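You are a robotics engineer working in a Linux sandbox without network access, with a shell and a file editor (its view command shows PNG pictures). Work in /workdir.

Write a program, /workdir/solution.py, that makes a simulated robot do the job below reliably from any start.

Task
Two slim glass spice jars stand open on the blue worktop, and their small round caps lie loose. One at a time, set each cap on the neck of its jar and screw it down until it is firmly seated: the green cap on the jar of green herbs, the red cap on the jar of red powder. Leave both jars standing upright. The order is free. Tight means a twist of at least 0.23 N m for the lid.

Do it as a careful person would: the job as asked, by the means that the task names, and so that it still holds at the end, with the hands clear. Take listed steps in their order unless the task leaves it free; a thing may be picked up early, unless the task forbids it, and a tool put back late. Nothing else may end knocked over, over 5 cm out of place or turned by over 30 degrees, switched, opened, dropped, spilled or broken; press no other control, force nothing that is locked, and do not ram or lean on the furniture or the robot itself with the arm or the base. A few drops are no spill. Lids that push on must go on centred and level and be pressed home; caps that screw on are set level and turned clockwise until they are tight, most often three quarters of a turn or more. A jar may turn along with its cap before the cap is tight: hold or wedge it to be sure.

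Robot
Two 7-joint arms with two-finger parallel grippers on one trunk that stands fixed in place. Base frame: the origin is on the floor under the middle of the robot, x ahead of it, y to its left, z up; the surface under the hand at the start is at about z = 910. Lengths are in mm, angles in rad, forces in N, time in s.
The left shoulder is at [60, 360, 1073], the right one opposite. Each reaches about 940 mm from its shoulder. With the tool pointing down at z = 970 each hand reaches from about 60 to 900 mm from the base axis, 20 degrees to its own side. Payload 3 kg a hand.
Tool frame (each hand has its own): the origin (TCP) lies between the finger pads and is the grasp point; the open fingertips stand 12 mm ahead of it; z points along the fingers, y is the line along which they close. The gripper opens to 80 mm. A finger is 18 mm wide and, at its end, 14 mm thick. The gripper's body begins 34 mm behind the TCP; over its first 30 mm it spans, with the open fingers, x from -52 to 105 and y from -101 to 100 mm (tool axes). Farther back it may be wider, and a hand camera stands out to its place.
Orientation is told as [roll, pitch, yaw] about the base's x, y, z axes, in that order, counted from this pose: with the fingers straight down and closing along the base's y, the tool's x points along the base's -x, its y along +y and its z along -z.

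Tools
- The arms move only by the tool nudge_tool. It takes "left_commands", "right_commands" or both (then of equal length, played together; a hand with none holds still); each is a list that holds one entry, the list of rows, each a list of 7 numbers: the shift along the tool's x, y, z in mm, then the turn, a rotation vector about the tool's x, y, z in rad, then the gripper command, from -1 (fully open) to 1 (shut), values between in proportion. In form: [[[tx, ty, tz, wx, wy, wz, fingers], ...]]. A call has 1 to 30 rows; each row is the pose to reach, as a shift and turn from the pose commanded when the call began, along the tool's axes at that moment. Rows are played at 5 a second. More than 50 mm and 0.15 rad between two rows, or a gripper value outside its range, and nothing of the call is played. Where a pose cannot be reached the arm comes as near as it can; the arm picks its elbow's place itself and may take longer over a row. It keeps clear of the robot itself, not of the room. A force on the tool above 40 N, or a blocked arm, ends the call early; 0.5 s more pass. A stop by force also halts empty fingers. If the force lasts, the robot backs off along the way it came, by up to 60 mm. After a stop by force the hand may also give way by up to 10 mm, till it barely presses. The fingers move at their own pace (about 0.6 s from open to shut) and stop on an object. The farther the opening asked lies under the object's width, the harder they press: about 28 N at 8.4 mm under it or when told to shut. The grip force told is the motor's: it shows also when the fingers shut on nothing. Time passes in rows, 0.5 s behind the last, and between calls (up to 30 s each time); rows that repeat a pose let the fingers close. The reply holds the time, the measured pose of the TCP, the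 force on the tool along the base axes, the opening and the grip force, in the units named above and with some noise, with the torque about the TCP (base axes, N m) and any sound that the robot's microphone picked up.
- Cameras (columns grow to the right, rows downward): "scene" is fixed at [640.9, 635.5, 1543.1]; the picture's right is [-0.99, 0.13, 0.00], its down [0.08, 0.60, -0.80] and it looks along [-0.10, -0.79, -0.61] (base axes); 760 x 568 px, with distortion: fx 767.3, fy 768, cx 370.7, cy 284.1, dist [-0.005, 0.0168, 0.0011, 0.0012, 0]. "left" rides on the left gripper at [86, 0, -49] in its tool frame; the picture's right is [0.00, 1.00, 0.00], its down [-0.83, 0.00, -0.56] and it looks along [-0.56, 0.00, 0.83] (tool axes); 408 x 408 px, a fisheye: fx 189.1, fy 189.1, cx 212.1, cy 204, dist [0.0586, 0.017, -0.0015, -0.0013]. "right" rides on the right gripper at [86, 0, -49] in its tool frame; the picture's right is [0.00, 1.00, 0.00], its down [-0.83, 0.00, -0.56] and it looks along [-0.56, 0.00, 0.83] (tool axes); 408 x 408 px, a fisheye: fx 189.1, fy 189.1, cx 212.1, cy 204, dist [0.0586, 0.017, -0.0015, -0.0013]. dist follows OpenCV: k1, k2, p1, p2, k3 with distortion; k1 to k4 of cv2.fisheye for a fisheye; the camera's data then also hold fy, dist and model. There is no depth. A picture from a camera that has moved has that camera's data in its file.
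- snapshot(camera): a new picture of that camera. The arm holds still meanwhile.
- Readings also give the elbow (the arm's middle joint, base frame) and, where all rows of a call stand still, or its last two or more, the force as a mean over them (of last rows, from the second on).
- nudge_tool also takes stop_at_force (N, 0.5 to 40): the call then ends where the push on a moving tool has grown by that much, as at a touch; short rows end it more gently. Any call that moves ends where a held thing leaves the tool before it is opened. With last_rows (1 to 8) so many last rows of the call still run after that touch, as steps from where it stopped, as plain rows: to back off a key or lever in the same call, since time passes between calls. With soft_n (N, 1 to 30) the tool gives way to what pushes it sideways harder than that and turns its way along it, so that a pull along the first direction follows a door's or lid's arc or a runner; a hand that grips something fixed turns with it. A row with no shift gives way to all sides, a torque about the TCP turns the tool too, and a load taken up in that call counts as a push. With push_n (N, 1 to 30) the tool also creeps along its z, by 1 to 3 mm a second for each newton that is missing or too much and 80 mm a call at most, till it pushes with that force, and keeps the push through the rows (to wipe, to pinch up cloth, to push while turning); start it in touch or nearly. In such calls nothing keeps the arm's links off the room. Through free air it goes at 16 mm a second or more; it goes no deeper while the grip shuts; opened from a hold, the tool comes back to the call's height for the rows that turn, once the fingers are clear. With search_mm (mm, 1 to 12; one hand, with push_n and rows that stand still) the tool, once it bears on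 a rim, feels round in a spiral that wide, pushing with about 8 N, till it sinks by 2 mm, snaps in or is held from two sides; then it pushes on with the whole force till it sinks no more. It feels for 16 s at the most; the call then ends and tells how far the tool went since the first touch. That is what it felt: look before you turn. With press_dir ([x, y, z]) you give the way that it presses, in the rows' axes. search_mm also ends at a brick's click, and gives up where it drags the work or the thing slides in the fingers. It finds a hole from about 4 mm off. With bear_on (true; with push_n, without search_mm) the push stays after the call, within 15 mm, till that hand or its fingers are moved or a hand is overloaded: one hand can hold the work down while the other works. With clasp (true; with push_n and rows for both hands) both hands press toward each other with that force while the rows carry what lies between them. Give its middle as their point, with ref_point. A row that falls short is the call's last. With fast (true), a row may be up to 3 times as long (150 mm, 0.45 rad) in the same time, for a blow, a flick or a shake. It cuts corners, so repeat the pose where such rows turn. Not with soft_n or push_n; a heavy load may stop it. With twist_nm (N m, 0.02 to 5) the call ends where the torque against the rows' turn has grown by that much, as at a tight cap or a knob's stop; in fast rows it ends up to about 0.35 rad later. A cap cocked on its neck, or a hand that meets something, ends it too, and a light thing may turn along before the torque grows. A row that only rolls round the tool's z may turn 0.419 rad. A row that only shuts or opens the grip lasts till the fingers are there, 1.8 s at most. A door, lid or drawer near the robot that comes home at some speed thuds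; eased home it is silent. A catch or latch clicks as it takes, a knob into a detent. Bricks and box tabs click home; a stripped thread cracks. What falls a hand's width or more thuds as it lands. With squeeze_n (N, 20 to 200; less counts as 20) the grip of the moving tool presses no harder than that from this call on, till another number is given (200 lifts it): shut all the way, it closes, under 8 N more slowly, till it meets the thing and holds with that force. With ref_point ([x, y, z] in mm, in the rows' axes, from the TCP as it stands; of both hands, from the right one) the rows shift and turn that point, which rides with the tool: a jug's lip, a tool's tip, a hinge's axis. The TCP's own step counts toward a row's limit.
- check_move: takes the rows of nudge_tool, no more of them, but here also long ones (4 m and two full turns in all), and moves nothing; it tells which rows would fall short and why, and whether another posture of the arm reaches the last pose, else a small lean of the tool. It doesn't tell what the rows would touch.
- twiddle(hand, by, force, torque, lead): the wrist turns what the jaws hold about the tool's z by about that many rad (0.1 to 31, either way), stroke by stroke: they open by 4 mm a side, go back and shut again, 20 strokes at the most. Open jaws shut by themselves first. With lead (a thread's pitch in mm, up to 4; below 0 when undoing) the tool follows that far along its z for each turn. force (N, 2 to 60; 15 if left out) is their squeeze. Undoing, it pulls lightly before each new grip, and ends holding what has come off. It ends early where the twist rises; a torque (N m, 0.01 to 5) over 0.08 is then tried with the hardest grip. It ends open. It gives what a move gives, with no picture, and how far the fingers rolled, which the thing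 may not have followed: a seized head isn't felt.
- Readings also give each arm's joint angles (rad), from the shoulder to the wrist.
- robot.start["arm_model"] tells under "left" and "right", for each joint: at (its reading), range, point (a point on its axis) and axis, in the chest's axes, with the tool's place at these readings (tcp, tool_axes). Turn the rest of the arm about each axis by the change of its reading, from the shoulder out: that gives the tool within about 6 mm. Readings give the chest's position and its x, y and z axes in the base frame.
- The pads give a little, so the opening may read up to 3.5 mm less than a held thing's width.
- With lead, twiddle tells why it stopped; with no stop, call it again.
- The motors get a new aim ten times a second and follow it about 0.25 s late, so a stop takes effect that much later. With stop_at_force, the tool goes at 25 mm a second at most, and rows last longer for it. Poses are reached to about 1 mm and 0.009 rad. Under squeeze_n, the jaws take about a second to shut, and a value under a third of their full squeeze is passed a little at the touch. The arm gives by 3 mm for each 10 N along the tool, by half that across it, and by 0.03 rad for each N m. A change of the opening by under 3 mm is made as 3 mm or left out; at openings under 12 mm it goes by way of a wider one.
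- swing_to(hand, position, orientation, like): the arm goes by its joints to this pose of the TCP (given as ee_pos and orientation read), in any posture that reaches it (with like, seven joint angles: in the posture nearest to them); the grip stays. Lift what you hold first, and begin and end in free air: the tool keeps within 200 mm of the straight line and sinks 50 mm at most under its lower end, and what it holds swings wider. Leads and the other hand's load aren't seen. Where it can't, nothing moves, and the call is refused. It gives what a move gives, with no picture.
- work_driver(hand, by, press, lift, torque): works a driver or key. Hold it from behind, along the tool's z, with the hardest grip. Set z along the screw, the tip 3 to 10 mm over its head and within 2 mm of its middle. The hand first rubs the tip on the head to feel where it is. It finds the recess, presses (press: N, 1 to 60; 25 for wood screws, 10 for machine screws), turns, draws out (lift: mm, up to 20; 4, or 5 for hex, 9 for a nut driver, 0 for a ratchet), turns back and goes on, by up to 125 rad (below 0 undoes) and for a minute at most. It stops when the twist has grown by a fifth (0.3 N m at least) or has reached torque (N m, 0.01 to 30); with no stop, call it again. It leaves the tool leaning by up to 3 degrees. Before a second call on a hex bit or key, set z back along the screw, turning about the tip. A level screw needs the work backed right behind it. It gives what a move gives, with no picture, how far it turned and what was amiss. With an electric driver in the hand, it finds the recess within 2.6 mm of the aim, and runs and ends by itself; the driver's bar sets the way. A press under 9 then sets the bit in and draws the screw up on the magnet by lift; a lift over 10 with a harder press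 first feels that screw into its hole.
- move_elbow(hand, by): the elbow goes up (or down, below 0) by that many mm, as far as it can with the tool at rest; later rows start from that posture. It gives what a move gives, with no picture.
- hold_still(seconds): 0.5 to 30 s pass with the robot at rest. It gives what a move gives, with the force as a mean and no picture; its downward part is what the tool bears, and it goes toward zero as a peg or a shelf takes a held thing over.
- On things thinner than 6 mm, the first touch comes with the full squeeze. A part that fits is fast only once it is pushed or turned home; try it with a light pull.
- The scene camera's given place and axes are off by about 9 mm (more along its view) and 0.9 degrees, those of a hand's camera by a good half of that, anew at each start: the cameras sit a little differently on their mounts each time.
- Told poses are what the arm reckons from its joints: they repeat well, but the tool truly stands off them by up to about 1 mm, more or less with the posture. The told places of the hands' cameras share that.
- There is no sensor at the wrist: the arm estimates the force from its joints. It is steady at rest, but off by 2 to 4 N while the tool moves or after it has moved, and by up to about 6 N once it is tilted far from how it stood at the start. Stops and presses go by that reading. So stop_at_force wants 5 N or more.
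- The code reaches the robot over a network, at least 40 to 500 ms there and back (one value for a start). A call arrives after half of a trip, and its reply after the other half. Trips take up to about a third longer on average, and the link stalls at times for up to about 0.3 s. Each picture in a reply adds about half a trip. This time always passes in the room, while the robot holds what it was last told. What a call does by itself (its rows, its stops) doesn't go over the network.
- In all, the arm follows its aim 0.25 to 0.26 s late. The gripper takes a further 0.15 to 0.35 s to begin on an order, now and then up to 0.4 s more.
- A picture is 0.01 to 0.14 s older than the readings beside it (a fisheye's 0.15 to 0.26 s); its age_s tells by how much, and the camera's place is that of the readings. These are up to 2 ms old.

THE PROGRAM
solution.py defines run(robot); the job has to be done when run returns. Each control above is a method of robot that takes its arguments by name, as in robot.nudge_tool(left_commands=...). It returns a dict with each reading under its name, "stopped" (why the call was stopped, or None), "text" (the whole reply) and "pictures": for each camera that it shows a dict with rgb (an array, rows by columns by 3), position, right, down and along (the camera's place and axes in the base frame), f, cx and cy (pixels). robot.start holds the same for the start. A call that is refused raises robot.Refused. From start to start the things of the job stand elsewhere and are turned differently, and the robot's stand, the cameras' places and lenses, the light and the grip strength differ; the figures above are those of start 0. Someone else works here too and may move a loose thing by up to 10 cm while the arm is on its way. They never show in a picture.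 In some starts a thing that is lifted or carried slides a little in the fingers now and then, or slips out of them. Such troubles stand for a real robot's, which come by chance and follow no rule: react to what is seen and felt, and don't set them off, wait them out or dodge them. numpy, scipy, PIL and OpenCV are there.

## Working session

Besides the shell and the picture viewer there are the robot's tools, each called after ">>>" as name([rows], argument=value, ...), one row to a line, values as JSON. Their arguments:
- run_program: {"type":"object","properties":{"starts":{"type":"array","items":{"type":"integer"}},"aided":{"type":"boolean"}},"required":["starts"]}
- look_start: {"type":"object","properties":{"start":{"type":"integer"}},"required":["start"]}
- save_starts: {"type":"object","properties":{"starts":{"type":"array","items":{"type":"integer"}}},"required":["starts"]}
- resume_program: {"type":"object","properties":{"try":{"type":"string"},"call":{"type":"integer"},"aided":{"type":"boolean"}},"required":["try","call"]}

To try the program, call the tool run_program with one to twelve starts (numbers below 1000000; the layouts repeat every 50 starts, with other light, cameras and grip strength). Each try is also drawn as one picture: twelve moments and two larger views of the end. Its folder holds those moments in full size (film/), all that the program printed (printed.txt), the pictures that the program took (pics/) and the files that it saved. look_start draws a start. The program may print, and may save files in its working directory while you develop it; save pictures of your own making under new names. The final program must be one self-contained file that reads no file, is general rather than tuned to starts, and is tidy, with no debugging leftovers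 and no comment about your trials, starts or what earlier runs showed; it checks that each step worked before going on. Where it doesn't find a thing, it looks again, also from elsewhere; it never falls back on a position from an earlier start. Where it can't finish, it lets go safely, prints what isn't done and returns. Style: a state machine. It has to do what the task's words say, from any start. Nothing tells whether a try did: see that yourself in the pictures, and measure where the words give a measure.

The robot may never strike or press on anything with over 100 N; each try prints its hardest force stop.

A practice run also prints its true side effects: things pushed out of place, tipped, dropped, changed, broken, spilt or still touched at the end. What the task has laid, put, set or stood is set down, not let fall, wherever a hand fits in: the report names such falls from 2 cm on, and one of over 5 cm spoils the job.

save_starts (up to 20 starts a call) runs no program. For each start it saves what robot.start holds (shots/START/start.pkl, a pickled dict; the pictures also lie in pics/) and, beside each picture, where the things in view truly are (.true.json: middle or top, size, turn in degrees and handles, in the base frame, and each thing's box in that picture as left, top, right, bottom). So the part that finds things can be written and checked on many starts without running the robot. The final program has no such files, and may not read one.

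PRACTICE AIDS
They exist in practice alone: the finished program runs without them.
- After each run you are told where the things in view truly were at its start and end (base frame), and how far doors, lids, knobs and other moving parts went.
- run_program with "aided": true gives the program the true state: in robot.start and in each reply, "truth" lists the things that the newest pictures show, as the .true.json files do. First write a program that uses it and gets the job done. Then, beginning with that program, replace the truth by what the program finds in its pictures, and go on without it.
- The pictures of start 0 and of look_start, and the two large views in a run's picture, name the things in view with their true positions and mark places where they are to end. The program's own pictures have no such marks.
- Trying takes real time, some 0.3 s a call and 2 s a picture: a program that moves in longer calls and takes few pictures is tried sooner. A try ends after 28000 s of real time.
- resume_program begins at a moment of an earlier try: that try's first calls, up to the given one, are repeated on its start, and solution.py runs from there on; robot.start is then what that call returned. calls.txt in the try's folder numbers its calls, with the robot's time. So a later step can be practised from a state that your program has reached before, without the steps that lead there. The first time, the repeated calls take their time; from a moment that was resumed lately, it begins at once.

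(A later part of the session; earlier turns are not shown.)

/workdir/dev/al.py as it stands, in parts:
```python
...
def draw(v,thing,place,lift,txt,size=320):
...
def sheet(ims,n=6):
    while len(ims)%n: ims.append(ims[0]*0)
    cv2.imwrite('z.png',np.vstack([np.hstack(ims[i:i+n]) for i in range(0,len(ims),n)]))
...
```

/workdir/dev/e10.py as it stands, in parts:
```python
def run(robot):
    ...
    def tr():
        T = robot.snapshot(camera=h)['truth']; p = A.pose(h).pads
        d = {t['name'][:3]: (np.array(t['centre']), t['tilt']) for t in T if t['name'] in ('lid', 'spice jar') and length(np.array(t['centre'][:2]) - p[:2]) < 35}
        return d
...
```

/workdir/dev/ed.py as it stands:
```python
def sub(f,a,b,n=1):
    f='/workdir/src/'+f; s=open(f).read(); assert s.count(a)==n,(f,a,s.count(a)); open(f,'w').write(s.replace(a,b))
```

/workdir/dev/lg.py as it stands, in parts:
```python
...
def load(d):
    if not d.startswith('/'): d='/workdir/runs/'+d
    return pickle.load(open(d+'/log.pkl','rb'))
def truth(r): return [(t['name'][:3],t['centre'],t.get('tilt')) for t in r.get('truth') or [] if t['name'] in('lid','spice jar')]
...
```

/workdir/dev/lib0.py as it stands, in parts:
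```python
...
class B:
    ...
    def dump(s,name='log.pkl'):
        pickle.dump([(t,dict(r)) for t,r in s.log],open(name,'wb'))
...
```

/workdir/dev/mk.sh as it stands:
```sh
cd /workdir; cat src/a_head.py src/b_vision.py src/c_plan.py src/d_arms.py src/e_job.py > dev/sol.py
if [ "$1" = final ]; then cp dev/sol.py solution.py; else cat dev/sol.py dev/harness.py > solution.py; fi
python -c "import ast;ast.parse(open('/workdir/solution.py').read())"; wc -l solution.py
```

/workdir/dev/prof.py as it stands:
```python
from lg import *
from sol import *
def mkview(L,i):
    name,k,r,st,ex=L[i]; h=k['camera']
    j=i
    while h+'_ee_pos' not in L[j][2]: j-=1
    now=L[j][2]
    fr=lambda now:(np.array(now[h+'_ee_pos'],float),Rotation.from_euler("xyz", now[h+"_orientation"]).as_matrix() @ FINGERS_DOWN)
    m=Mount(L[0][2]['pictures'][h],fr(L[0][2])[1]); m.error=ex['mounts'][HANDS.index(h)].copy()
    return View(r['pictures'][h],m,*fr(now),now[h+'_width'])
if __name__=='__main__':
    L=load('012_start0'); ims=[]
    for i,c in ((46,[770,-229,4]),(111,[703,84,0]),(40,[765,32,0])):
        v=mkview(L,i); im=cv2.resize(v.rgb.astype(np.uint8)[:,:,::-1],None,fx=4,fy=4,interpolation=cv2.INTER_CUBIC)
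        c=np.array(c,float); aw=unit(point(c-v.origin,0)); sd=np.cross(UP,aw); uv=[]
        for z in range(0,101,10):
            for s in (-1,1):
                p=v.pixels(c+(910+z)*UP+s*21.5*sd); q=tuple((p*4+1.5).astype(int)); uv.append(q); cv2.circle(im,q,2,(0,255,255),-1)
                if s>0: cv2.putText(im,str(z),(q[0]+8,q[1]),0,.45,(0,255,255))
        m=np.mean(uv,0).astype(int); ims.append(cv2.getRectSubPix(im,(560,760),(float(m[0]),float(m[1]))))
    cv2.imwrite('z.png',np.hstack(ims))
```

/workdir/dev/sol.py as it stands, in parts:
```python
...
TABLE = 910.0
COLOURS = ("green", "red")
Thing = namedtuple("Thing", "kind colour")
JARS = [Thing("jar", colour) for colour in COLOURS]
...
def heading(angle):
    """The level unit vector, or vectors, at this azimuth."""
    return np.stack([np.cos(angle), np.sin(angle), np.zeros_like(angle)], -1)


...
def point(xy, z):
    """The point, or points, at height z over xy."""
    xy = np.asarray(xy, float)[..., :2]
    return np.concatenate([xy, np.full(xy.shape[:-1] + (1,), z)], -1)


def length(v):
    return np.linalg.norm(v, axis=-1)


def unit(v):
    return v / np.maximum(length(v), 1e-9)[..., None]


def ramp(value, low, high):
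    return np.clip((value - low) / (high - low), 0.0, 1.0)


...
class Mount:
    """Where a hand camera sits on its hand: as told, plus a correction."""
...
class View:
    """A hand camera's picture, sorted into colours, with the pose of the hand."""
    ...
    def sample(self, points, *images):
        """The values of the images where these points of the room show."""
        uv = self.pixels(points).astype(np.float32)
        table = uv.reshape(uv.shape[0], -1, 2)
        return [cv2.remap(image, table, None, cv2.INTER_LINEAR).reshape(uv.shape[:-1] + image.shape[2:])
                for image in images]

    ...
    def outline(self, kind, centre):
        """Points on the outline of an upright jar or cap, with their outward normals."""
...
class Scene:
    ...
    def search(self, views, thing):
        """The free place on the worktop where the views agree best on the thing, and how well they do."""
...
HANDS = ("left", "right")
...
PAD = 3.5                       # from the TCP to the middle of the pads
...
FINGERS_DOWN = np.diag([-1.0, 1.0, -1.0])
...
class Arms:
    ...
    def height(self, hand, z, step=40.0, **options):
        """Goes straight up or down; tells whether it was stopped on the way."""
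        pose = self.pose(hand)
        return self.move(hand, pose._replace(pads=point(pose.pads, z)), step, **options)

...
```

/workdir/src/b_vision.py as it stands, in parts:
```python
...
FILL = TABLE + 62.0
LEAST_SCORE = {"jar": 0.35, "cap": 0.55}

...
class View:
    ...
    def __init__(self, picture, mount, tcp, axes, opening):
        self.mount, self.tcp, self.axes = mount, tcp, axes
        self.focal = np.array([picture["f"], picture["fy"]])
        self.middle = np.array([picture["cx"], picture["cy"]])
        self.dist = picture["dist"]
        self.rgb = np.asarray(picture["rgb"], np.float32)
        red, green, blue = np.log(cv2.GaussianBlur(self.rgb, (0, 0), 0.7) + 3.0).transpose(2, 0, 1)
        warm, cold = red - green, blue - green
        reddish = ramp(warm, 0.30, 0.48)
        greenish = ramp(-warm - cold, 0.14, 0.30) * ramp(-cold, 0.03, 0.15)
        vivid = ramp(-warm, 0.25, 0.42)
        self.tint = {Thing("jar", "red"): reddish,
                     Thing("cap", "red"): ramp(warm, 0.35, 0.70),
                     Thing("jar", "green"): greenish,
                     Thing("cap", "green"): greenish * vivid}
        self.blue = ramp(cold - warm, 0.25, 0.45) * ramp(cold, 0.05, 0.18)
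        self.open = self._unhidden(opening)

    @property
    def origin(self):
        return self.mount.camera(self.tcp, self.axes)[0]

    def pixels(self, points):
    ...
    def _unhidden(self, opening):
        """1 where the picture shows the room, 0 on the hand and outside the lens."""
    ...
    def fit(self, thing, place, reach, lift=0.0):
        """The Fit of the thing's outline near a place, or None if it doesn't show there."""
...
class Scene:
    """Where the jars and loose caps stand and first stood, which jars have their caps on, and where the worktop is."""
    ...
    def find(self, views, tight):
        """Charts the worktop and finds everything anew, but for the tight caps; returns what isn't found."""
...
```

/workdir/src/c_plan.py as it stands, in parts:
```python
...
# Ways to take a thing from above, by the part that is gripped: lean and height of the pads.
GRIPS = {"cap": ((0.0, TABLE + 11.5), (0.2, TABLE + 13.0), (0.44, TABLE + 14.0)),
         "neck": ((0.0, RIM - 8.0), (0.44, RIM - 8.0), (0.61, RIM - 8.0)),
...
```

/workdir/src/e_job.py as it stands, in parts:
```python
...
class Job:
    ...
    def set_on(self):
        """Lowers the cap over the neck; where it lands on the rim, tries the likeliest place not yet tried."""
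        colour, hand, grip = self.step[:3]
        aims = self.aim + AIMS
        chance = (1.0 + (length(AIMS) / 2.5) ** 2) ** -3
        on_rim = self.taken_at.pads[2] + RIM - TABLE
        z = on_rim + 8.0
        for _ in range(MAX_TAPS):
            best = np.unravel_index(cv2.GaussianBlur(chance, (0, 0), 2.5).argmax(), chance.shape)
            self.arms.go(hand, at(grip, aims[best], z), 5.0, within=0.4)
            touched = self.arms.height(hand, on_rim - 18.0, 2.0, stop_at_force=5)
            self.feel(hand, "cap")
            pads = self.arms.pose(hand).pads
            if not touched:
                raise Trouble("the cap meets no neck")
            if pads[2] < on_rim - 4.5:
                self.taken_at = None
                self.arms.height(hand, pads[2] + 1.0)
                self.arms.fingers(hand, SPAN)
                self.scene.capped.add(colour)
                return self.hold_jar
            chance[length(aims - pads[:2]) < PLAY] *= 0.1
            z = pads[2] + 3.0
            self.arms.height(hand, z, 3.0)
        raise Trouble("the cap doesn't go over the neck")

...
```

>>> resume_program(try="030_start19", call=134, aided=true)

```text
start 19: the program ran to its end; ended at 710 s after 421 calls; force stops 0; side effects: spice/cap is still touched; picture: runs/034_start19/film.png
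truly, at the start (base frame, mm): spice jar middle [658.0, 3.0, 960.0], turned -121.0 degrees; spice jar middle [723.0, -264.0, 960.0], turned -174.0 degrees; lid middle [442.0, 20.0, 919.0], turned -90.0 degrees; cooker oven dial middle [448.0, 342.0, 857.0], turned to 0.0 degrees (shut 0.0, open 260.0); lid middle [442.0, -180.0, 919.0], turned -90.0 degrees; red canister lid middle [872.0, -500.0, 1065.0], turned -90.0 degrees; cooker-side drawer middle [605.0, 80.0, 771.0], slid to 0.0 (shut 0.0, open 380.0); red canister middle [872.0, -500.0, 990.0], turned -90.0 degrees
truly, at the end (base frame, mm): spice jar middle [657.0, 4.0, 960.0], turned -129.0 degrees; spice jar middle [620.0, -290.0, 962.0], turned -173.0 degrees; lid middle [620.0, -290.0, 1009.0], turned -89.0 degrees; corner drawer middle [605.0, -285.0, 770.0], slid to 0.0 (shut 0.0, open 380.0); lid middle [657.0, 4.0, 1004.0], turned -8.0 degrees; red canister middle [872.0, -500.0, 990.0], turned -90.0 degrees; red canister lid middle [872.0, -500.0, 1065.0], turned -90.0 degrees; cooker front right knob middle [448.0, 473.0, 857.0], turned to 180.0 degrees (shut 180.0, open 0.0); cooker oven dial middle [448.0, 342.0, 857.0], turned to 0.0 degrees (shut 0.0, open 260.0); cooker back right knob middle [448.0, 604.0, 857.0], turned to 180.0 degrees (shut 180.0, open 0.0); cooker-side drawer middle [605.0, 80.0, 771.0], slid to 0.0 (shut 0.0, open 380.0)
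truly, parts that move: cooker oven dial turns from 0 (shut) to 260 (open) degrees: 0 at the start, 0 to 0 on the way, 0 at the end; cooker-side drawer slides from 0 (shut) to 380 (open) mm: 0 at the start, 0 to 0 on the way, 0 at the end; cooker front right knob turns from 180 (shut) to 0 (open) degrees: 180 at the start, 180 to 180 on the way, 180 at the end; cooker back right knob turns from 180 (shut) to 0 (open) degrees: 180 at the start, 180 to 180 on the way, 180 at the end; corner drawer slides from 0 (shut) to 380 (open) mm: 0 at the start, 0 to 0 on the way, 0 at the end
1.5:1 1.5:1 1.6:1 1.6:2 1.7:1 1.7:1 1.8:0 1.8:0 1.8:2 1.9:2 2.2:0 2.3:1 2.5:1 2.6:0 2.6:1 2.7:2 2.8:0 2.8:1 2.8:1 3.0:2 3.0:4 3.1:8 3.1:9 3.1:11 3.2:9 3.5:1 3.5:2 3.7:1 3.8:6 3.8:8 4.6:1 4.7:0 4.7:1 4.9:0 5.0:0 5.0:1 5.2:1 5.2:1 5.3:1 5.3:2 5.9:1 5.9:2 6.0:1 6.2:1 6.2:2 6.4:0 6.4:1 6.5:1 6.6:1 6.6:1 7.6:1 7.6:1 7.7:1 7.8:1 7.8:1 7.8:1 8.0:2 8.1:1 8.3:1 8.3:1
```

```bash
cd /workdir/dev; python - <<'EOF'
from ed import sub
sub('c_plan.py','GRIPS = {"cap": ((0.0, TABLE + 11.5),','GRIPS = {"cap": ((0.0, TABLE + 10.0),')
sub('e_job.py','''                self.arms.height(hand, pads[2] + 1.0)
''','')
EOF
sh mk.sh; python sm.py 030 700; python al.py 030 025 027
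```

```text
1202 solution.py
030_start2 calls 284 pics 81 taps [1, 1] F7 jartilt 1 | total 4.79 0.16 | total 4.82 0.05 | Both caps are on tight. | 
030_start10 calls 257 pics 65 taps [1, 1] F8 jartilt 1 | total 4.71 0.08 | hold_jar: the green jar doesn't show where it should | total 4.77 0.02 | Both caps are on tight. | 
030_start13 calls 640 pics 194 taps [1, 4] F7 jartilt 2 | shift: the red jar doesn't show where it should | shift: the red jar doesn't hang straight in the fingers | shift: the green jar doesn't hang straight in the fingers | shift: the red jar doesn't show where it should | shift: the red jar doesn't hang straight in the fingers | total 4.78 0.03 | shift: the green jar doesn't hang straight in the fingers | total 4.75 0.25 | shift: the red jar doesn't hang straight in the fingers | shift: the red jar doesn't hang straight in the fingers | shift: the red jar doesn't hang straight in the fingers | shift: the red jar doesn't hang straight in the fingers | shift: the red jar doesn't show where it should | shift: the red jar doesn't show where it shoul
030_start14 calls 256 pics 63 taps [1, 3] F9 jartilt 1 | total 4.61 0.03 | total 4.97 0.04 | Both caps are on tight. | 
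030_start15 calls 238 pics 51 taps [1, 1] F12 jartilt 1 | total 5.01 0.03 | hold_jar: the green jar doesn't show where it should | total 5.02 0.24 | Both caps are on tight. | 
030_start17 calls 297 pics 76 taps [1, 1] F8 jartilt 1 | total 4.8 0.04 | total 4.74 0.12 | shift: the green jar doesn't hang straight in the fingers | shift: the green jar doesn't hang straight in the fingers | Both caps are on tight. | 
030_start18 calls 227 pics 51 taps [1, 1] F9 jartilt 1 | total 4.75 0.06 | total 5.2 0.03 | Both caps are on tight. | 
030_start19 calls 228 pics 48 taps [4, 1] F9 jartilt 1 | total 4.87 0.03 | hold_jar: the red jar doesn't show where it should | total 4.92 0.04 | Both caps are on tight. | 
030_start20 calls 159 pics 24 taps [4, 1] F8 jartilt 1 | total 4.75 0.07 | total 4.75 0.11 | Both caps are on tight. | 
030_start21 calls 203 pics 44 taps [1, 1] F8 jartilt 1 | total 4.79 0.03 | total 4.75 0.06 | Both caps are on tight. | 
030_start22 calls 227 pics 51 taps [1, 1] F8 jartilt 1 | total 4.77 0.03 | hold_jar: the red jar doesn't show where it should | total 4.91 0.02 | Both caps are on tight. | 
030_start66 calls 240 pics 46 taps [2, 8] F7 jartilt 1 | total 4.87 0.06 | fetch_cap: the green jar doesn't show where it should | fetch_cap: the green jar doesn't show where it should | total 4.63 0.18 | Both caps are on tight. | 
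```

View /workdir/dev/z.png

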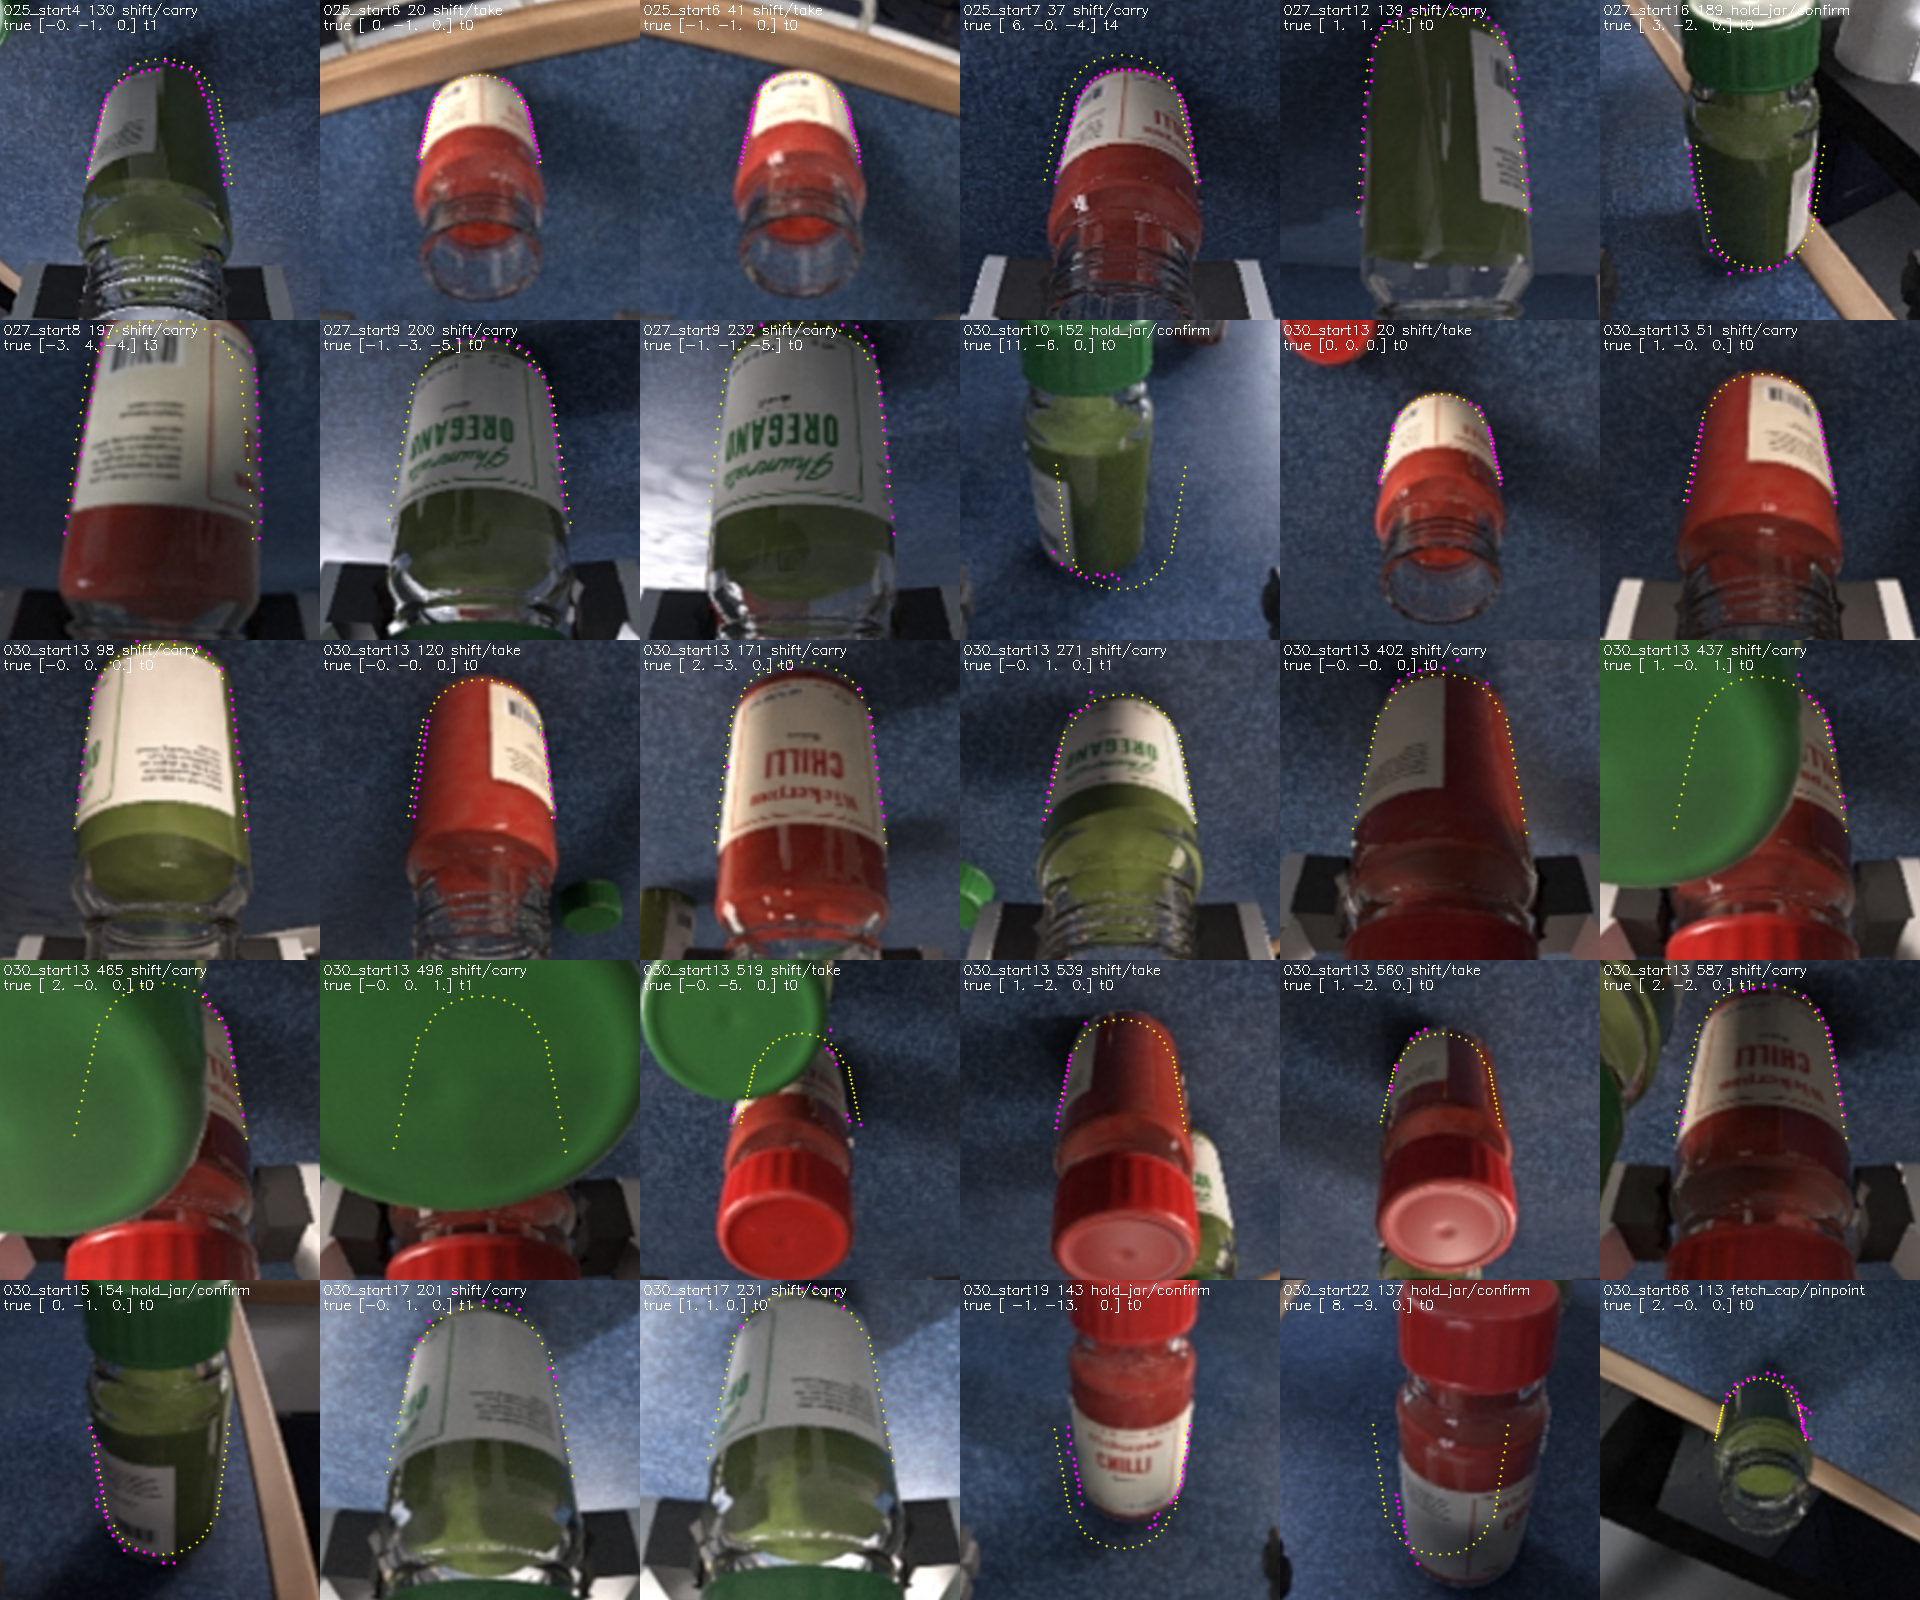

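```bash
cd /workdir/dev; du -sh ../runs; df -h /workdir | tail -1; cat > ds.py <<'EOF'
# labelled set of views: picture, pose, mount, truth
from prof import *
import glob,os
out=[]
for d in sorted(glob.glob('/workdir/runs/0*_start*')):
    n=int(os.path.basename(d)[:3])
    if n<21 or not os.path.exists(d+'/log.pkl'): continue
    try: L=load(d)
    except Exception as e: continue
    if len(L)<40 or 'mounts' not in L[-1][4]: continue
    final=L[-1][4]['mounts']; keep=[]; last=-9
    for i,(name,k,r,st,ex) in enumerate(L):
        if name!='snapshot' or not r.get('truth'): continue
        h=k['camera']; j=i
        while h+'_ee_pos' not in L[j][2]: j-=1
        now=L[j][2]
        fr=lambda now:(np.array(now[h+'_ee_pos'],float),Rotation.from_euler("xyz", now[h+"_orientation"]).as_matrix() @ FINGERS_DOWN)
        keep.append(dict(run=os.path.basename(d),i=i,h=h,st=st,pic=r['pictures'][h],pic0={k:v for k,v in L[0][2]['pictures'][h].items() if k!='rgb'},ax0=fr(L[0][2])[1],err=final[HANDS.index(h)],frame=fr(now),w=now[h+'_width'],places=ex['places'],step=ex['step'],
            truth=[t for t in r['truth'] if t['name'] in('spice jar','lid')]))
    pickle.dump(keep,open('/workdir/dev/ds/%s.pkl'%os.path.basename(d),'wb')); print(os.path.basename(d),len(keep),end='; ')
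EOF
mkdir -p ds; python ds.py; du -sh ds
```

```text
2.0G	../runs
/dev/vda        252G  3.6G   78G   5% /
024_start0 58; 024_start3 118; 024_start5 42; 025_start1 24; 025_start2 56; 025_start3 24; 025_start4 54; 025_start6 57; 025_start7 47; 027_start1 24; 027_start11 41; 027_start12 72; 027_start16 47; 027_start8 55; 027_start9 65; 030_start10 65; 030_start13 194; 030_start14 63; 030_start15 51; 030_start17 76; 030_start18 51; 030_start19 48; 030_start2 81; 030_start20 24; 030_start21 44; 030_start22 51; 030_start66 46; 755M	ds
```

```bash
cd /workdir/dev; cat > dsl.py <<'EOF'
from sol import *
import pickle,glob,os,sys
np.set_printoptions(precision=2,suppress=True,linewidth=220)
def runs(pat='*'):
    for f in sorted(glob.glob('/workdir/dev/ds/%s.pkl'%pat)): yield os.path.basename(f)[:-4],pickle.load(open(f,'rb'))
def mk(e,mounts=None):
    m=Mount(e['pic0'],e['ax0']); m.error=e['err'].copy()
    return View(e['pic'],m,*e['frame'],e['w'])
def target(e):
    """the jar the program is looking at, with truth"""
    import re
    if e['st'][0]=='survey': return None
    c=re.search(r"colour='(\w+)'",e['step'])[1]
    if e['st'][0]=='shift' and "kind='cap'" in e['step']: return None
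    p=e['places'].get(('jar',c)); tcp,ax=e['frame']
    if 'hang' in e['st']: p=(tcp+PAD*ax[:,2])[:2]
    if p is None: return None
    for t in e['truth']:
        if t['name']=='spice jar' and length(np.array(t['centre'][:2])-p)<25 and length(p-tcp[:2])<90: return Thing('jar',c),np.array(t['centre'],float),t['tilt']
EOF
cat > q1.py <<'EOF'
from dsl import *
for name,E in runs():
    rows={'left':[], 'right':[]}
    for e in E:
        v=mk(e); lg=np.log(cv2.GaussianBlur(v.rgb,(0,0),.7)+3); br=lg[...,2]-lg[...,0]; cold=lg[...,2]-lg[...,1]
        top=(v.blue>.5)&(v.open>.5); med=np.median(br[top]); mc=np.median(cold[top])
        t=target(e)
        if not t or t[2]>1: continue
        pts,nr=v.outline('jar',t[1]-[0,0,960])
        if len(pts)<12: continue
        o,so=v.sample((pts+5*nr)[None],br,v.open); i,si=v.sample((pts-4*nr)[None],br,v.open)
        ok=(so>.9)&(si>.9)
        rows[e['h']].append((med,mc,o[ok],i[ok]))
    for h,r in rows.items():
        if len(r)>5:
            o=np.concatenate([x[2] for x in r]); i=np.concatenate([x[3] for x in r])
            print(name,h[0],len(r),'top',np.quantile([x[0] for x in r],[.1,.5,.9]),'cold %.2f'%np.median([x[1] for x in r]),'out',np.quantile(o,[.05,.2,.5]),'in',np.quantile(i,[.5,.8,.95]))
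EOF
python q1.py
```

```text
024_start0 l 24 top [0.55 0.56 0.57] cold 0.31 out [0.48 0.52 0.57] in [-0.02  0.01  0.06]
024_start0 r 15 top [0.46 0.51 0.52] cold 0.30 out [0.41 0.45 0.49] in [-0.16 -0.09  0.04]
024_start3 l 15 top [0.66 0.68 0.7 ] cold 0.41 out [0.56 0.64 0.7 ] in [0.1  0.2  0.27]
024_start3 r 16 top [0.66 0.66 0.67] cold 0.40 out [0.38 0.49 0.59] in [0.1  0.43 0.56]
024_start5 l 14 top [0.54 0.56 0.57] cold 0.33 out [0.39 0.43 0.49] in [0.02 0.06 0.16]
024_start5 r 16 top [0.64 0.67 0.69] cold 0.37 out [0.47 0.58 0.65] in [-0.02  0.01  0.22]
025_start1 r 9 top [0.54 0.58 0.61] cold 0.31 out [0.44 0.53 0.61] in [-0.16 -0.03  0.18]
025_start2 r 41 top [0.68 0.7  0.71] cold 0.38 out [0.6  0.66 0.72] in [-0.03  0.09  0.19]
025_start3 r 11 top [0.64 0.67 0.7 ] cold 0.40 out [0.43 0.57 0.64] in [-0.12  0.07  0.36]
025_start4 l 22 top [0.56 0.57 0.59] cold 0.33 out [0.44 0.48 0.54] in [-0.    0.06  0.28]
025_start4 r 14 top [0.56 0.61 0.63] cold 0.34 out [0.4  0.54 0.59] in [-0.11 -0.01  0.07]
025_start6 l 6 top [0.58 0.59 0.59] cold 0.34 out [0.42 0.5  0.54] in [-0.01  0.03  0.11]
025_start6 r 27 top [0.49 0.49 0.52] cold 0.28 out [-0.39  0.42  0.48] in [-0.32 -0.14 -0.08]
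025_start7 l 14 top [0.49 0.5  0.51] cold 0.29 out [0.3  0.35 0.42] in [-0.01  0.06  0.17]
025_start7 r 14 top [0.54 0.57 0.59] cold 0.34 out [0.51 0.55 0.59] in [-0.1  -0.01  0.11]
027_start1 l 6 top [0.61 0.64 0.65] cold 0.33 out [0.43 0.49 0.57] in [0.08 0.16 0.22]
027_start1 r 6 top [0.54 0.6  0.61] cold 0.31 out [0.49 0.55 0.63] in [-0.32 -0.03  0.04]
027_start11 l 26 top [0.62 0.64 0.66] cold 0.36 out [0.48 0.57 0.64] in [0.11 0.14 0.2 ]
027_start12 l 6 top [0.56 0.57 0.59] cold 0.32 out [0.45 0.51 0.57] in [-0.14  0.05  0.15]
027_start12 r 45 top [0.55 0.56 0.58] cold 0.32 out [0.47 0.51 0.57] in [-0.16 -0.05  0.07]
027_start16 l 11 top [0.51 0.52 0.55] cold 0.29 out [-0.37  0.32  0.44] in [-0.01  0.15  0.35]
027_start16 r 6 top [0.54 0.55 0.58] cold 0.31 out [0.37 0.43 0.49] in [-0.18 -0.02  0.13]
027_start8 l 6 top [0.54 0.57 0.57] cold 0.32 out [-0.45  0.41  0.51] in [-0.11 -0.04  0.22]
027_start8 r 30 top [0.56 0.58 0.6 ] cold 0.31 out [0.4  0.52 0.57] in [-0.15 -0.07  0.06]
027_start9 l 37 top [0.54 0.56 0.58] cold 0.32 out [0.24 0.45 0.53] in [-0.01  0.02  0.04]
030_start10 l 8 top [0.6  0.61 0.63] cold 0.35 out [0.43 0.49 0.59] in [-0.01  0.1   0.23]
030_start10 r 39 top [0.66 0.67 0.7 ] cold 0.36 out [0.6  0.65 0.7 ] in [-0.02  0.04  0.2 ]
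030_start13 l 18 top [0.39 0.39 0.4 ] cold 0.23 out [0.14 0.29 0.36] in [-0.26 -0.23 -0.2 ]
030_start13 r 65 top [0.4  0.41 0.42] cold 0.24 out [0.07 0.3  0.37] in [-0.24 -0.15 -0.04]
030_start14 l 6 top [0.51 0.53 0.53] cold 0.32 out [0.37 0.44 0.5 ] in [-0.14  0.03  0.26]
030_start14 r 45 top [0.65 0.66 0.68] cold 0.36 out [0.57 0.64 0.68] in [-0.02  0.04  0.08]
030_start15 l 8 top [0.52 0.55 0.56] cold 0.33 out [0.28 0.37 0.46] in [-0.14 -0.02  0.04]
030_start15 r 22 top [0.61 0.62 0.64] cold 0.36 out [0.5  0.57 0.63] in [-0.09 -0.03  0.01]
030_start17 l 43 top [0.48 0.49 0.5 ] cold 0.27 out [0.3  0.36 0.44] in [-0.04  0.01  0.06]
030_start17 r 12 top [0.5  0.51 0.53] cold 0.28 out [0.43 0.46 0.5 ] in [-0.78 -0.13 -0.06]
030_start18 l 6 top [0.52 0.54 0.55] cold 0.31 out [0.36 0.41 0.49] in [-0.17 -0.01  0.06]
030_start18 r 33 top [0.59 0.6  0.62] cold 0.35 out [0.54 0.58 0.63] in [-0.14 -0.04  0.04]
030_start19 l 11 top [0.5  0.52 0.53] cold 0.29 out [0.35 0.4  0.45] in [-0.08  0.02  0.17]
030_start19 r 19 top [0.49 0.5  0.52] cold 0.28 out [0.43 0.46 0.51] in [-0.16 -0.11 -0.09]
030_start2 l 6 top [0.66 0.66 0.68] cold 0.38 out [0.53 0.63 0.7 ] in [-0.2  0.1  0.2]
030_start2 r 63 top [0.69 0.7  0.71] cold 0.38 out [0.61 0.66 0.72] in [-0.03 -0.    0.1 ]
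030_start20 l 9 top [0.57 0.57 0.59] cold 0.31 out [0.4  0.49 0.56] in [0.04 0.09 0.17]
030_start21 l 6 top [0.58 0.59 0.6 ] cold 0.33 out [0.42 0.54 0.58] in [-0.11  0.06  0.13]
030_start21 r 26 top [0.69 0.7  0.71] cold 0.38 out [0.63 0.67 0.71] in [-0.03  0.01  0.09]
030_start22 l 6 top [0.62 0.63 0.64] cold 0.37 out [0.51 0.55 0.61] in [0.09 0.14 0.19]
030_start22 r 24 top [0.61 0.64 0.67] cold 0.37 out [0.52 0.6  0.67] in [-0.15  0.    0.05]
030_start66 l 16 top [0.52 0.55 0.59] cold 0.29 out [-0.43  0.14  0.44] in [-0.07  0.11  0.29]
030_start66 r 6 top [0.51 0.51 0.55] cold 0.28 out [0.28 0.42 0.47] in [-0.21 -0.06  0.1 ]
```

```bash
cd /workdir/dev; grep -n "gap(" ../src/*.py; cat > q2.py <<'EOF'
from dsl import *
rng=np.random.default_rng(0)
stats={}; bad=[]
for name,E in runs():
    for e in E:
        t=target(e)
        if not t or t[2]>1: continue
        jar,c,_=t; v=mk(e); lift=c[2]-960
        if len(v.outline('jar',point(c,lift))[0])<12: continue
        kind='hang' if 'hang' in e['st'] else 'side' if e['frame'][1][2,2]>-.3 else 'take' if 'take' in e['st'] else 'high'
        away=unit(c[:2]-v.origin[:2]); ac=away[::-1]*[-1,1]
        f=v.fit(jar,c[:2]+rng.normal(0,1.2,2),6.,lift)
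        p=c[:2]+rng.uniform(10,25)*heading(rng.uniform(0,6.3))[:2]
        g=v.fit(jar,p,6.,lift)
        s=stats.setdefault(kind,[]); s.append((f is None, g is not None and length(g.place-c[:2])>5, np.nan if f is None else (f.place-c[:2])@ac, np.nan if f is None else (f.place-c[:2])@away, f is not None and f.clean))
        if f is None: bad.append((name,e['i']))
for k,s in stats.items():
    s=np.array(s,float); print(k,len(s),'miss',int(s[:,0].sum()),'false',int(s[:,1].sum()),'clean',int(s[:,4].sum()),'across',np.nanquantile(np.abs(s[:,2]),[.5,.95,1]),'along',np.nanquantile(s[:,3],[0,.025,.5,.975,1]))
pickle.dump(bad,open('bad.pkl','wb'))
from collections import Counter; print(dict(Counter(b[0] for b in bad)))
EOF
time python q2.py
python - <<'EOF'
from ed import sub
sub('b_vision.py','''        warm, cold = red - green, blue - green
''','''        self.open = self._unhidden(opening)
        hues = np.stack([red - green, blue - green], -1)
        bluish = hues[(blue - red > 0.2) & (blue - green > 0.08) & (self.open > 0)]
        cast = np.median(bluish, 0) - WORKTOP_HUES if len(bluish) > 3000 else 0.0
        warm, cold = (hues - np.clip(cast, -0.15, 0.15)).astype(np.float32).transpose(2, 0, 1)
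''')
sub('b_vision.py','''ramp(cold, 0.05, 0.18)
        self.open = self._unhidden(opening)
''','''ramp(cold, 0.05, 0.18)
''')
sub('b_vision.py','''LEAST_SCORE =''','''WORKTOP_HUES = np.array([-0.25, 0.33])  # ln(red / green) and ln(blue / green); the white balance is set by them
LEAST_SCORE =''')
EOF
sh mk.sh; python q2.py
```

```text
../src/c_plan.py:91:def gap(first, second):
high 304 miss 6 false 0 clean 284 across [0.49 1.53 3.93] along [-3.55 -2.69 -0.68  1.6   3.24]
take 76 miss 7 false 0 clean 64 across [0.43 1.22 1.58] along [-3.69 -2.59 -0.35  2.58  3.33]
hang 393 miss 12 false 0 clean 355 across [0.48 1.34 1.94] along [-4.08 -2.79 -0.54  2.19  2.57]
side 179 miss 3 false 5 clean 158 across [0.58 2.54 5.32] along [-7.38 -6.01 -2.44  3.08  7.71]
{'025_start6': 4, '025_start7': 1, '030_start13': 16, '030_start15': 1, '030_start17': 3, '030_start18': 2, '030_start66': 1}
1206 solution.py
high 304 miss 4 false 0 clean 291 across [0.5  1.53 3.84] along [-3.8  -2.77 -0.71  1.8   3.23]
take 76 miss 1 false 0 clean 75 across [0.42 1.25 1.57] along [-2.34 -2.2  -0.32  2.47  3.56]
hang 393 miss 3 false 0 clean 389 across [0.48 1.28 1.93] along [-3.65 -2.8  -0.56  2.24  3.57]
side 179 miss 2 false 5 clean 166 across [0.59 1.95 5.39] along [-7.06 -6.02 -2.35  3.13  5.41]
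{'025_start6': 2, '027_start16': 1, '030_start13': 4, '030_start18': 2, '030_start66': 1}
real	0m7.723s
user	0m7.642s
sys	0m0.229s
```

```bash
cd /workdir/dev; cat > q3.py <<'EOF'
from dsl import *
from al import draw,sheet
bad=pickle.load(open('bad.pkl','rb')); ims=[]
for name,E in runs():
    for e in E:
        if (name,e['i']) in bad:
            jar,c,_=target(e); ims.append(draw(mk(e),jar,c[:2],c[2]-960,[f"{name} {e['i']} {'/'.join(e['st'][:2])}"]))
sheet(ims,5)
EOF
python q3.py
```

```text
(no output)
```

View /workdir/dev/z.png

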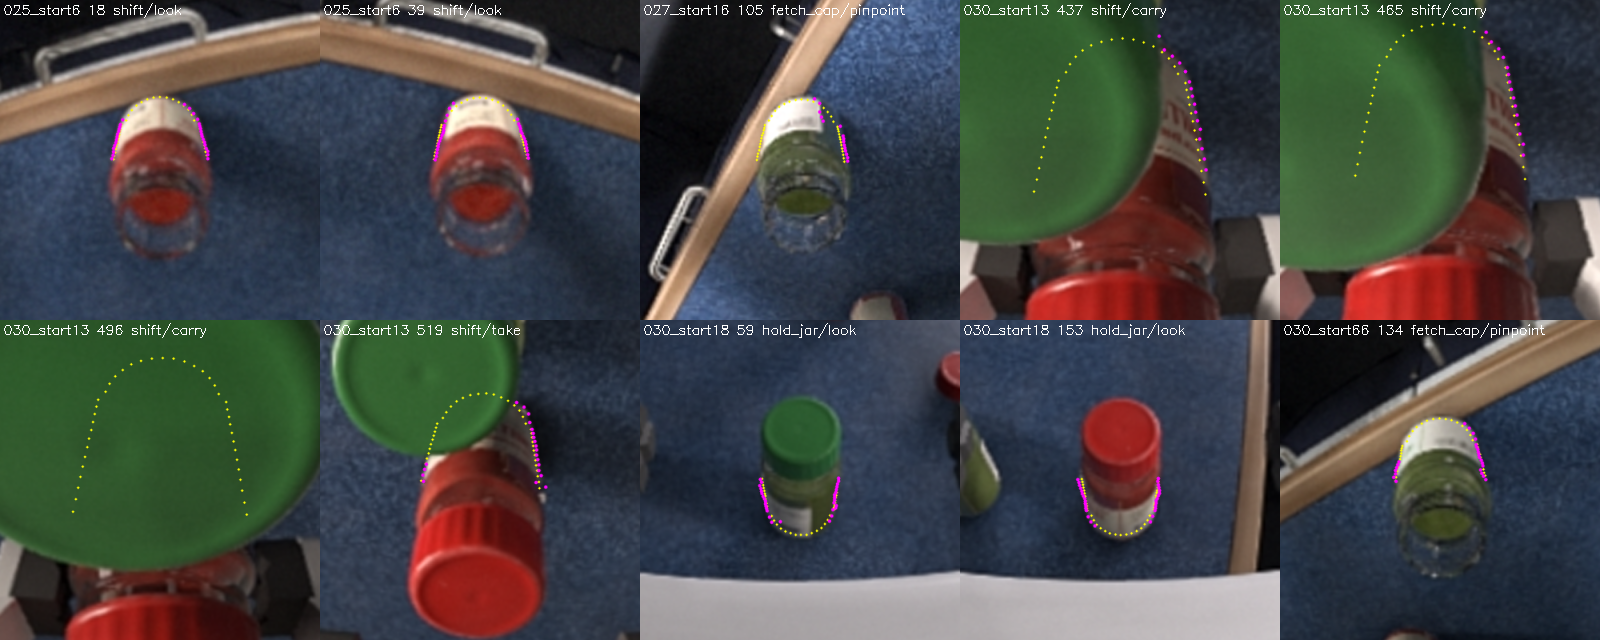

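```bash
cd /workdir/dev; cat cr2.py; cat p1.py
```

```text
from prof import *
import glob,os
for d in sorted(sum([glob.glob('/workdir/runs/%s_start*'%a) for a in sys.argv[1:]],[])):
    L=load(d); groups=[]; prev=None
    for i,e in enumerate(L):
        s=e[3][0] if e[3] else None
        if s=='survey' and prev!='survey': groups.append([])
        if s=='survey' and e[0]=='snapshot': groups[-1].append(i)
        prev=s
    for g in groups[:2]:
        V=[mkview(L,i) for i in g[:6]]; ms={}
        for i,v in zip(g,V): v.mount=ms.setdefault(L[i][1]['camera'],v.mount)
        S=Scene([ms['left'],ms['right']]); o=''
        tr={(t['name'][:3],*t['centre']) for i in g[:6] for t in L[i][2]['truth'] if t['name'] in('lid','spice jar') and t['centre'][2]<990}
        S.find(V,set()); S.index={}
        for t in [Thing('cap',c) for c in COLOURS]+JARS:
            p,s=S.search(V,t); ok=any(q[0]==('lid' if t.kind=='cap' else 'spi') and length(np.array(q[1:3])-p)<20 for q in tr)
            S.put(t,p); p2,s2=S.search(V,t)
            o+=f" {t.colour[0]}{t.kind[0]} {s:.2f}"+('' if ok else '!%s'%p)+f"/{s2:.2f}"+(str(p2.astype(int).tolist()) if s2>.3 else '')
        print(os.path.basename(d),o)
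from data import *
import time
exec(''.join(open('../src/'+f).read() for f in('a_head.py','b_vision.py','c_plan.py')))
THINGS=JARS+[Thing('cap',c) for c in COLOURS]
np.set_printoptions(precision=0,suppress=True,linewidth=220)
def layout(i):
    s=pickle.load(open(f'../shots/{i}/start.pkl','rb')); th={}; dial=None
    for f in glob.glob(f'../shots/{i}/pics/*.true.json'):
        for t in json.load(open(f))['things']:
            if t['name'] in('lid','spice jar'): th[tuple(t['centre'])]=t
            if t['name']=='cooker oven dial': dial=t['centre']
    V=[('s',h,s['pictures'][h],s) for h in('left','right')]
    T=name(V,th); P={t:T[t.colour,t.kind][:2].astype(float) for t in THINGS}
    if dial is None: dial=[min(P[THINGS[2]][0]-22,548),292]
    return P,dial
def blue(P,dial):
    e=dial[0]-35
    b=(GRID[...,0]>e)&(GRID[...,0]<e+570)&(GRID[...,1]<dial[1]-50)
    b&=length(GRID-[e-36,-730])>120
    b&=length(GRID-((P[THINGS[2]]+P[THINGS[3]])/2+[430,-420]))>70
    return b.astype(np.float32)
class Fake:
    def __init__(s,P,B): s.index=dict(P); s.blue=B; s.capped=set(); s.homes=dict(P)
    def __getitem__(s,t): return s.index[t]
def play(P,B,rng):
    S=Fake(P,B); todo=list(COLOURS); out=[]; tm=0; nj=nc=0
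    for n in range(14):
        t0=time.time(); pl=Planner(S,[]); st=pl.next_step(todo) if todo else pl.way_back(); tm=max(tm,time.time()-t0)
        if st is None: out.append('NONE' if todo else 'END %d %d'%tuple(length(S[t]-P[t]) for t in THINGS[:2])); break
        if isinstance(st,Capping):
            out.append(f'CAP {st.colour[0]} {st.hand[0]}{np.degrees(st.grip.facing):.0f} b{np.degrees(st.bearing):.0f}'); todo.remove(st.colour); del S.index[Thing('cap',st.colour)]; S.capped=S.capped|{st.colour}
        else:
            nj+=st.thing.kind=='jar'; nc+=st.thing.kind=='cap'
            out.append(f'{part_of(st.thing,S.capped)} {st.thing.colour[0]} {st.hand[0]}{np.degrees(st.grip.facing):.0f}/{np.degrees(st.grip.lean):.0f} >{np.array(st.path).ravel()} ={length(st.path[-1]-P[st.thing]):.0f}'); S.index[st.thing]=st.path[-1]+rng.normal(0,1.5,2)
    else: out.append('LOOP')
    return out,tm,nj,nc
if __name__=='__main__':
    rng=np.random.default_rng(0); J=C=0
    for i in range(40):
        P,dial=layout(i); out,tm,nj,nc=play(P,blue(P,dial),rng); J+=nj; C+=nc; print(i,f'{tm:.1f}',' | '.join(out).replace('.','').replace('  ',' '))
    print(J,C)
```

```bash
cd /workdir/dev; cat > q4.py <<'EOF'
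# re-run find on all logged surveys, from an uncalibrated start
from dsl import *
for name,E in runs(sys.argv[1] if len(sys.argv)>1 else '*'):
    groups=[]; prev=None
    for e in E:
        if e['st'][0]=='survey':
            if prev is None or e['i']-prev>6: groups.append([])
            groups[-1].append(e); prev=e['i']
    for n,g in enumerate(groups):
        g=g[:6]
        if len(g)<6: continue
        ms={}; V=[]
        for e in g:
            v=mk(e); v.mount=ms.setdefault(e['h'],v.mount); V.append(v)
        if n==0:
            for m in ms.values(): m.error[:]=0
        S=Scene([ms['left'],ms['right']])
        tr={(t['name'][:3],*t['centre']) for e in g for t in e['truth']}
        miss=S.find(V,set()); o=''
        for t in S.index:
            d=min([length(np.array(q[1:3])-S[t]) for q in tr if q[0]==('lid' if t.kind=='cap' else 'spi')]); o+=' %s%s %.1f(%d)'%(t.colour[0],t.kind[0],d,sum(s.place==S.index[t] for s in S.sightings))
        ncap=sum(q[0]=='lid' and q[3]>990 for q in tr)
        idx=dict(S.index); S.index={}; sc=''
        for t in [Thing('cap',c) for c in COLOURS]+JARS:
            p,s=S.search(V,t)
            if t in idx: S.index[t]=idx[t]; sc+=' %.2f/%.2f'%(s,S.search(V,t)[1])
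            else: sc+=' -/%.2f'%s
        if n==0 or miss or ncap!=len(S.capped): print(name,g[0]['i'],o,'|',sc,'MISS %s'%[tuple(m) for m in miss] if miss else '','CAPPED %s vs %d'%(S.capped,ncap) if ncap!=len(S.capped) else '')
EOF
time python q4.py
```

```text
024_start0 3  gc 2.2(4) rc 1.1(6) gj 0.7(3) rj 1.5(6) |  0.85/0.01 0.91/0.17 0.63/0.05 0.87/0.16  
024_start3 3  gc 0.9(5) rc 0.9(5) gj 1.1(6) rj 1.2(4) |  0.88/0.01 0.81/0.38 0.77/0.11 0.81/0.23  
024_start5 3  gc 2.0(4) rc 0.4(6) gj 3.6(4) rj 1.4(6) |  0.86/0.01 0.91/0.21 0.79/0.10 0.84/0.14  
025_start1 3  gc 0.3(5) rc 0.6(5) gj 0.8(6) rj 0.6(6) |  0.88/0.00 0.78/0.16 0.69/0.12 0.89/0.21  
025_start2 3  gc 0.4(6) rc 0.6(4) gj 0.1(5) rj 1.6(2) |  0.91/0.01 0.87/0.30 0.84/0.14 0.71/0.27  
025_start3 3  gc 1.7(5) rc 0.8(5) gj 1.9(6) rj 0.3(4) |  0.88/0.01 0.81/0.38 0.77/0.11 0.81/0.23  
025_start4 3  gc 1.3(4) rc 0.6(6) gj 0.7(3) rj 0.5(6) |  0.85/0.01 0.91/0.18 0.76/0.03 0.88/0.19  
025_start6 3  gc 0.9(4) rc 0.7(6) gj 0.3(5) rj 1.1(3) |  0.87/0.00 0.91/0.41 0.83/0.05 0.81/0.12  
025_start7 3  gc 1.1(4) rc 0.0(6) gj 0.3(6) rj 0.6(6) |  0.86/0.00 0.90/0.21 0.87/0.06 0.84/0.12  
027_start1 3  gc 0.4(5) rc 0.2(5) gj 0.6(6) rj 0.3(6) |  0.88/0.00 0.78/0.16 0.69/0.12 0.89/0.22  
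027_start11 3  gc 3.0(2) rc 2.7(6) gj 4.3(3) rj 0.8(5) |  0.86/0.01 0.90/0.24 0.80/0.07 0.74/0.15  
027_start12 3  gc 1.2(6) rc 1.5(6) gj 0.5(3) rj 1.5(4) |  0.90/0.00 0.90/0.31 0.56/0.20 0.83/0.23  
027_start16 3  gc 1.5(3) rc 2.1(5) gj 3.4(3) rj 1.9(3) |  0.86/0.00 0.82/0.31 0.76/0.10 0.73/0.18  
027_start8 3  gc 1.7(6) rc 1.4(4) gj 0.3(3) rj 1.6(4) |  0.91/0.00 0.87/0.40 0.73/0.09 0.78/0.15  
027_start9 3  gc 1.0(4) rc 0.7(6) gj 1.8(6) rj 0.8(6) |  0.86/0.00 0.90/0.19 0.87/0.14 0.88/0.11  
030_start10 3  gc 1.1(6) rc 0.8(6) gj 0.9(6) rj 1.2(6) |  0.90/0.01 0.90/0.20 0.85/0.17 0.84/0.19  
030_start13 3  gc 0.9(5) rc 1.1(6) gj 0.9(6) rj 0.4(4) |  0.77/0.00 0.88/0.22 0.73/0.11 0.87/0.19  
030_start14 3  gc 0.2(6) rc 1.1(6) gj 3.8(5) |  0.91/0.01 0.88/0.19 0.79/0.16 -/0.42 MISS [('jar', 'red')] 
030_start15 3  gc 0.2(6) rc 1.3(4) gj 1.1(3) rj 2.3(4) |  0.90/0.00 0.87/0.34 0.80/0.12 0.81/0.22  
030_start17 3  gc 1.9(4) rc 1.5(6) gj 2.9(5) rj 2.2(6) |  0.86/0.00 0.91/0.26 0.82/0.13 0.89/0.21  
030_start18 3  gc 1.0(6) rc 1.2(4) gj 0.8(6) rj 0.7(4) |  0.91/0.01 0.85/0.36 0.87/0.17 0.84/0.26  
030_start19 3  gc 1.1(5) rc 0.9(4) gj 1.7(6) rj 2.4(6) |  0.86/0.01 0.75/0.30 0.79/0.11 0.84/0.25  
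030_start2 3  gc 0.4(6) rc 0.7(4) gj 0.1(5) rj 1.4(2) |  0.91/0.01 0.87/0.31 0.84/0.14 0.71/0.27  
030_start20 3  gc 1.0(4) rc 0.9(6) gj 1.0(4) rj 0.4(6) |  0.86/0.00 0.90/0.17 0.79/0.08 0.89/0.15  
030_start21 3  gc 0.9(5) rc 0.5(6) gj 1.1(6) rj 1.1(6) |  0.89/0.00 0.89/0.36 0.87/0.12 0.87/0.25  
030_start22 3  gc 0.7(3) rc 1.6(6) gj 1.4(6) rj 0.5(3) |  0.87/0.00 0.89/0.35 0.77/0.09 0.81/0.11  
030_start22 142  gj 2.4(6) rj 0.3(4) |  -/0.14 -/0.18 0.88/0.21 0.83/0.15 MISS [('cap', 'red')] CAPPED {'green'} vs 2
030_start66 3  gc 1.6(4) rc 0.7(6) gj 2.3(1) rj 2.0(5) |  0.87/0.01 0.80/0.28 0.80/0.11 0.77/0.20  
real	5m20.870s
user	5m20.976s
sys	0m5.574s
```

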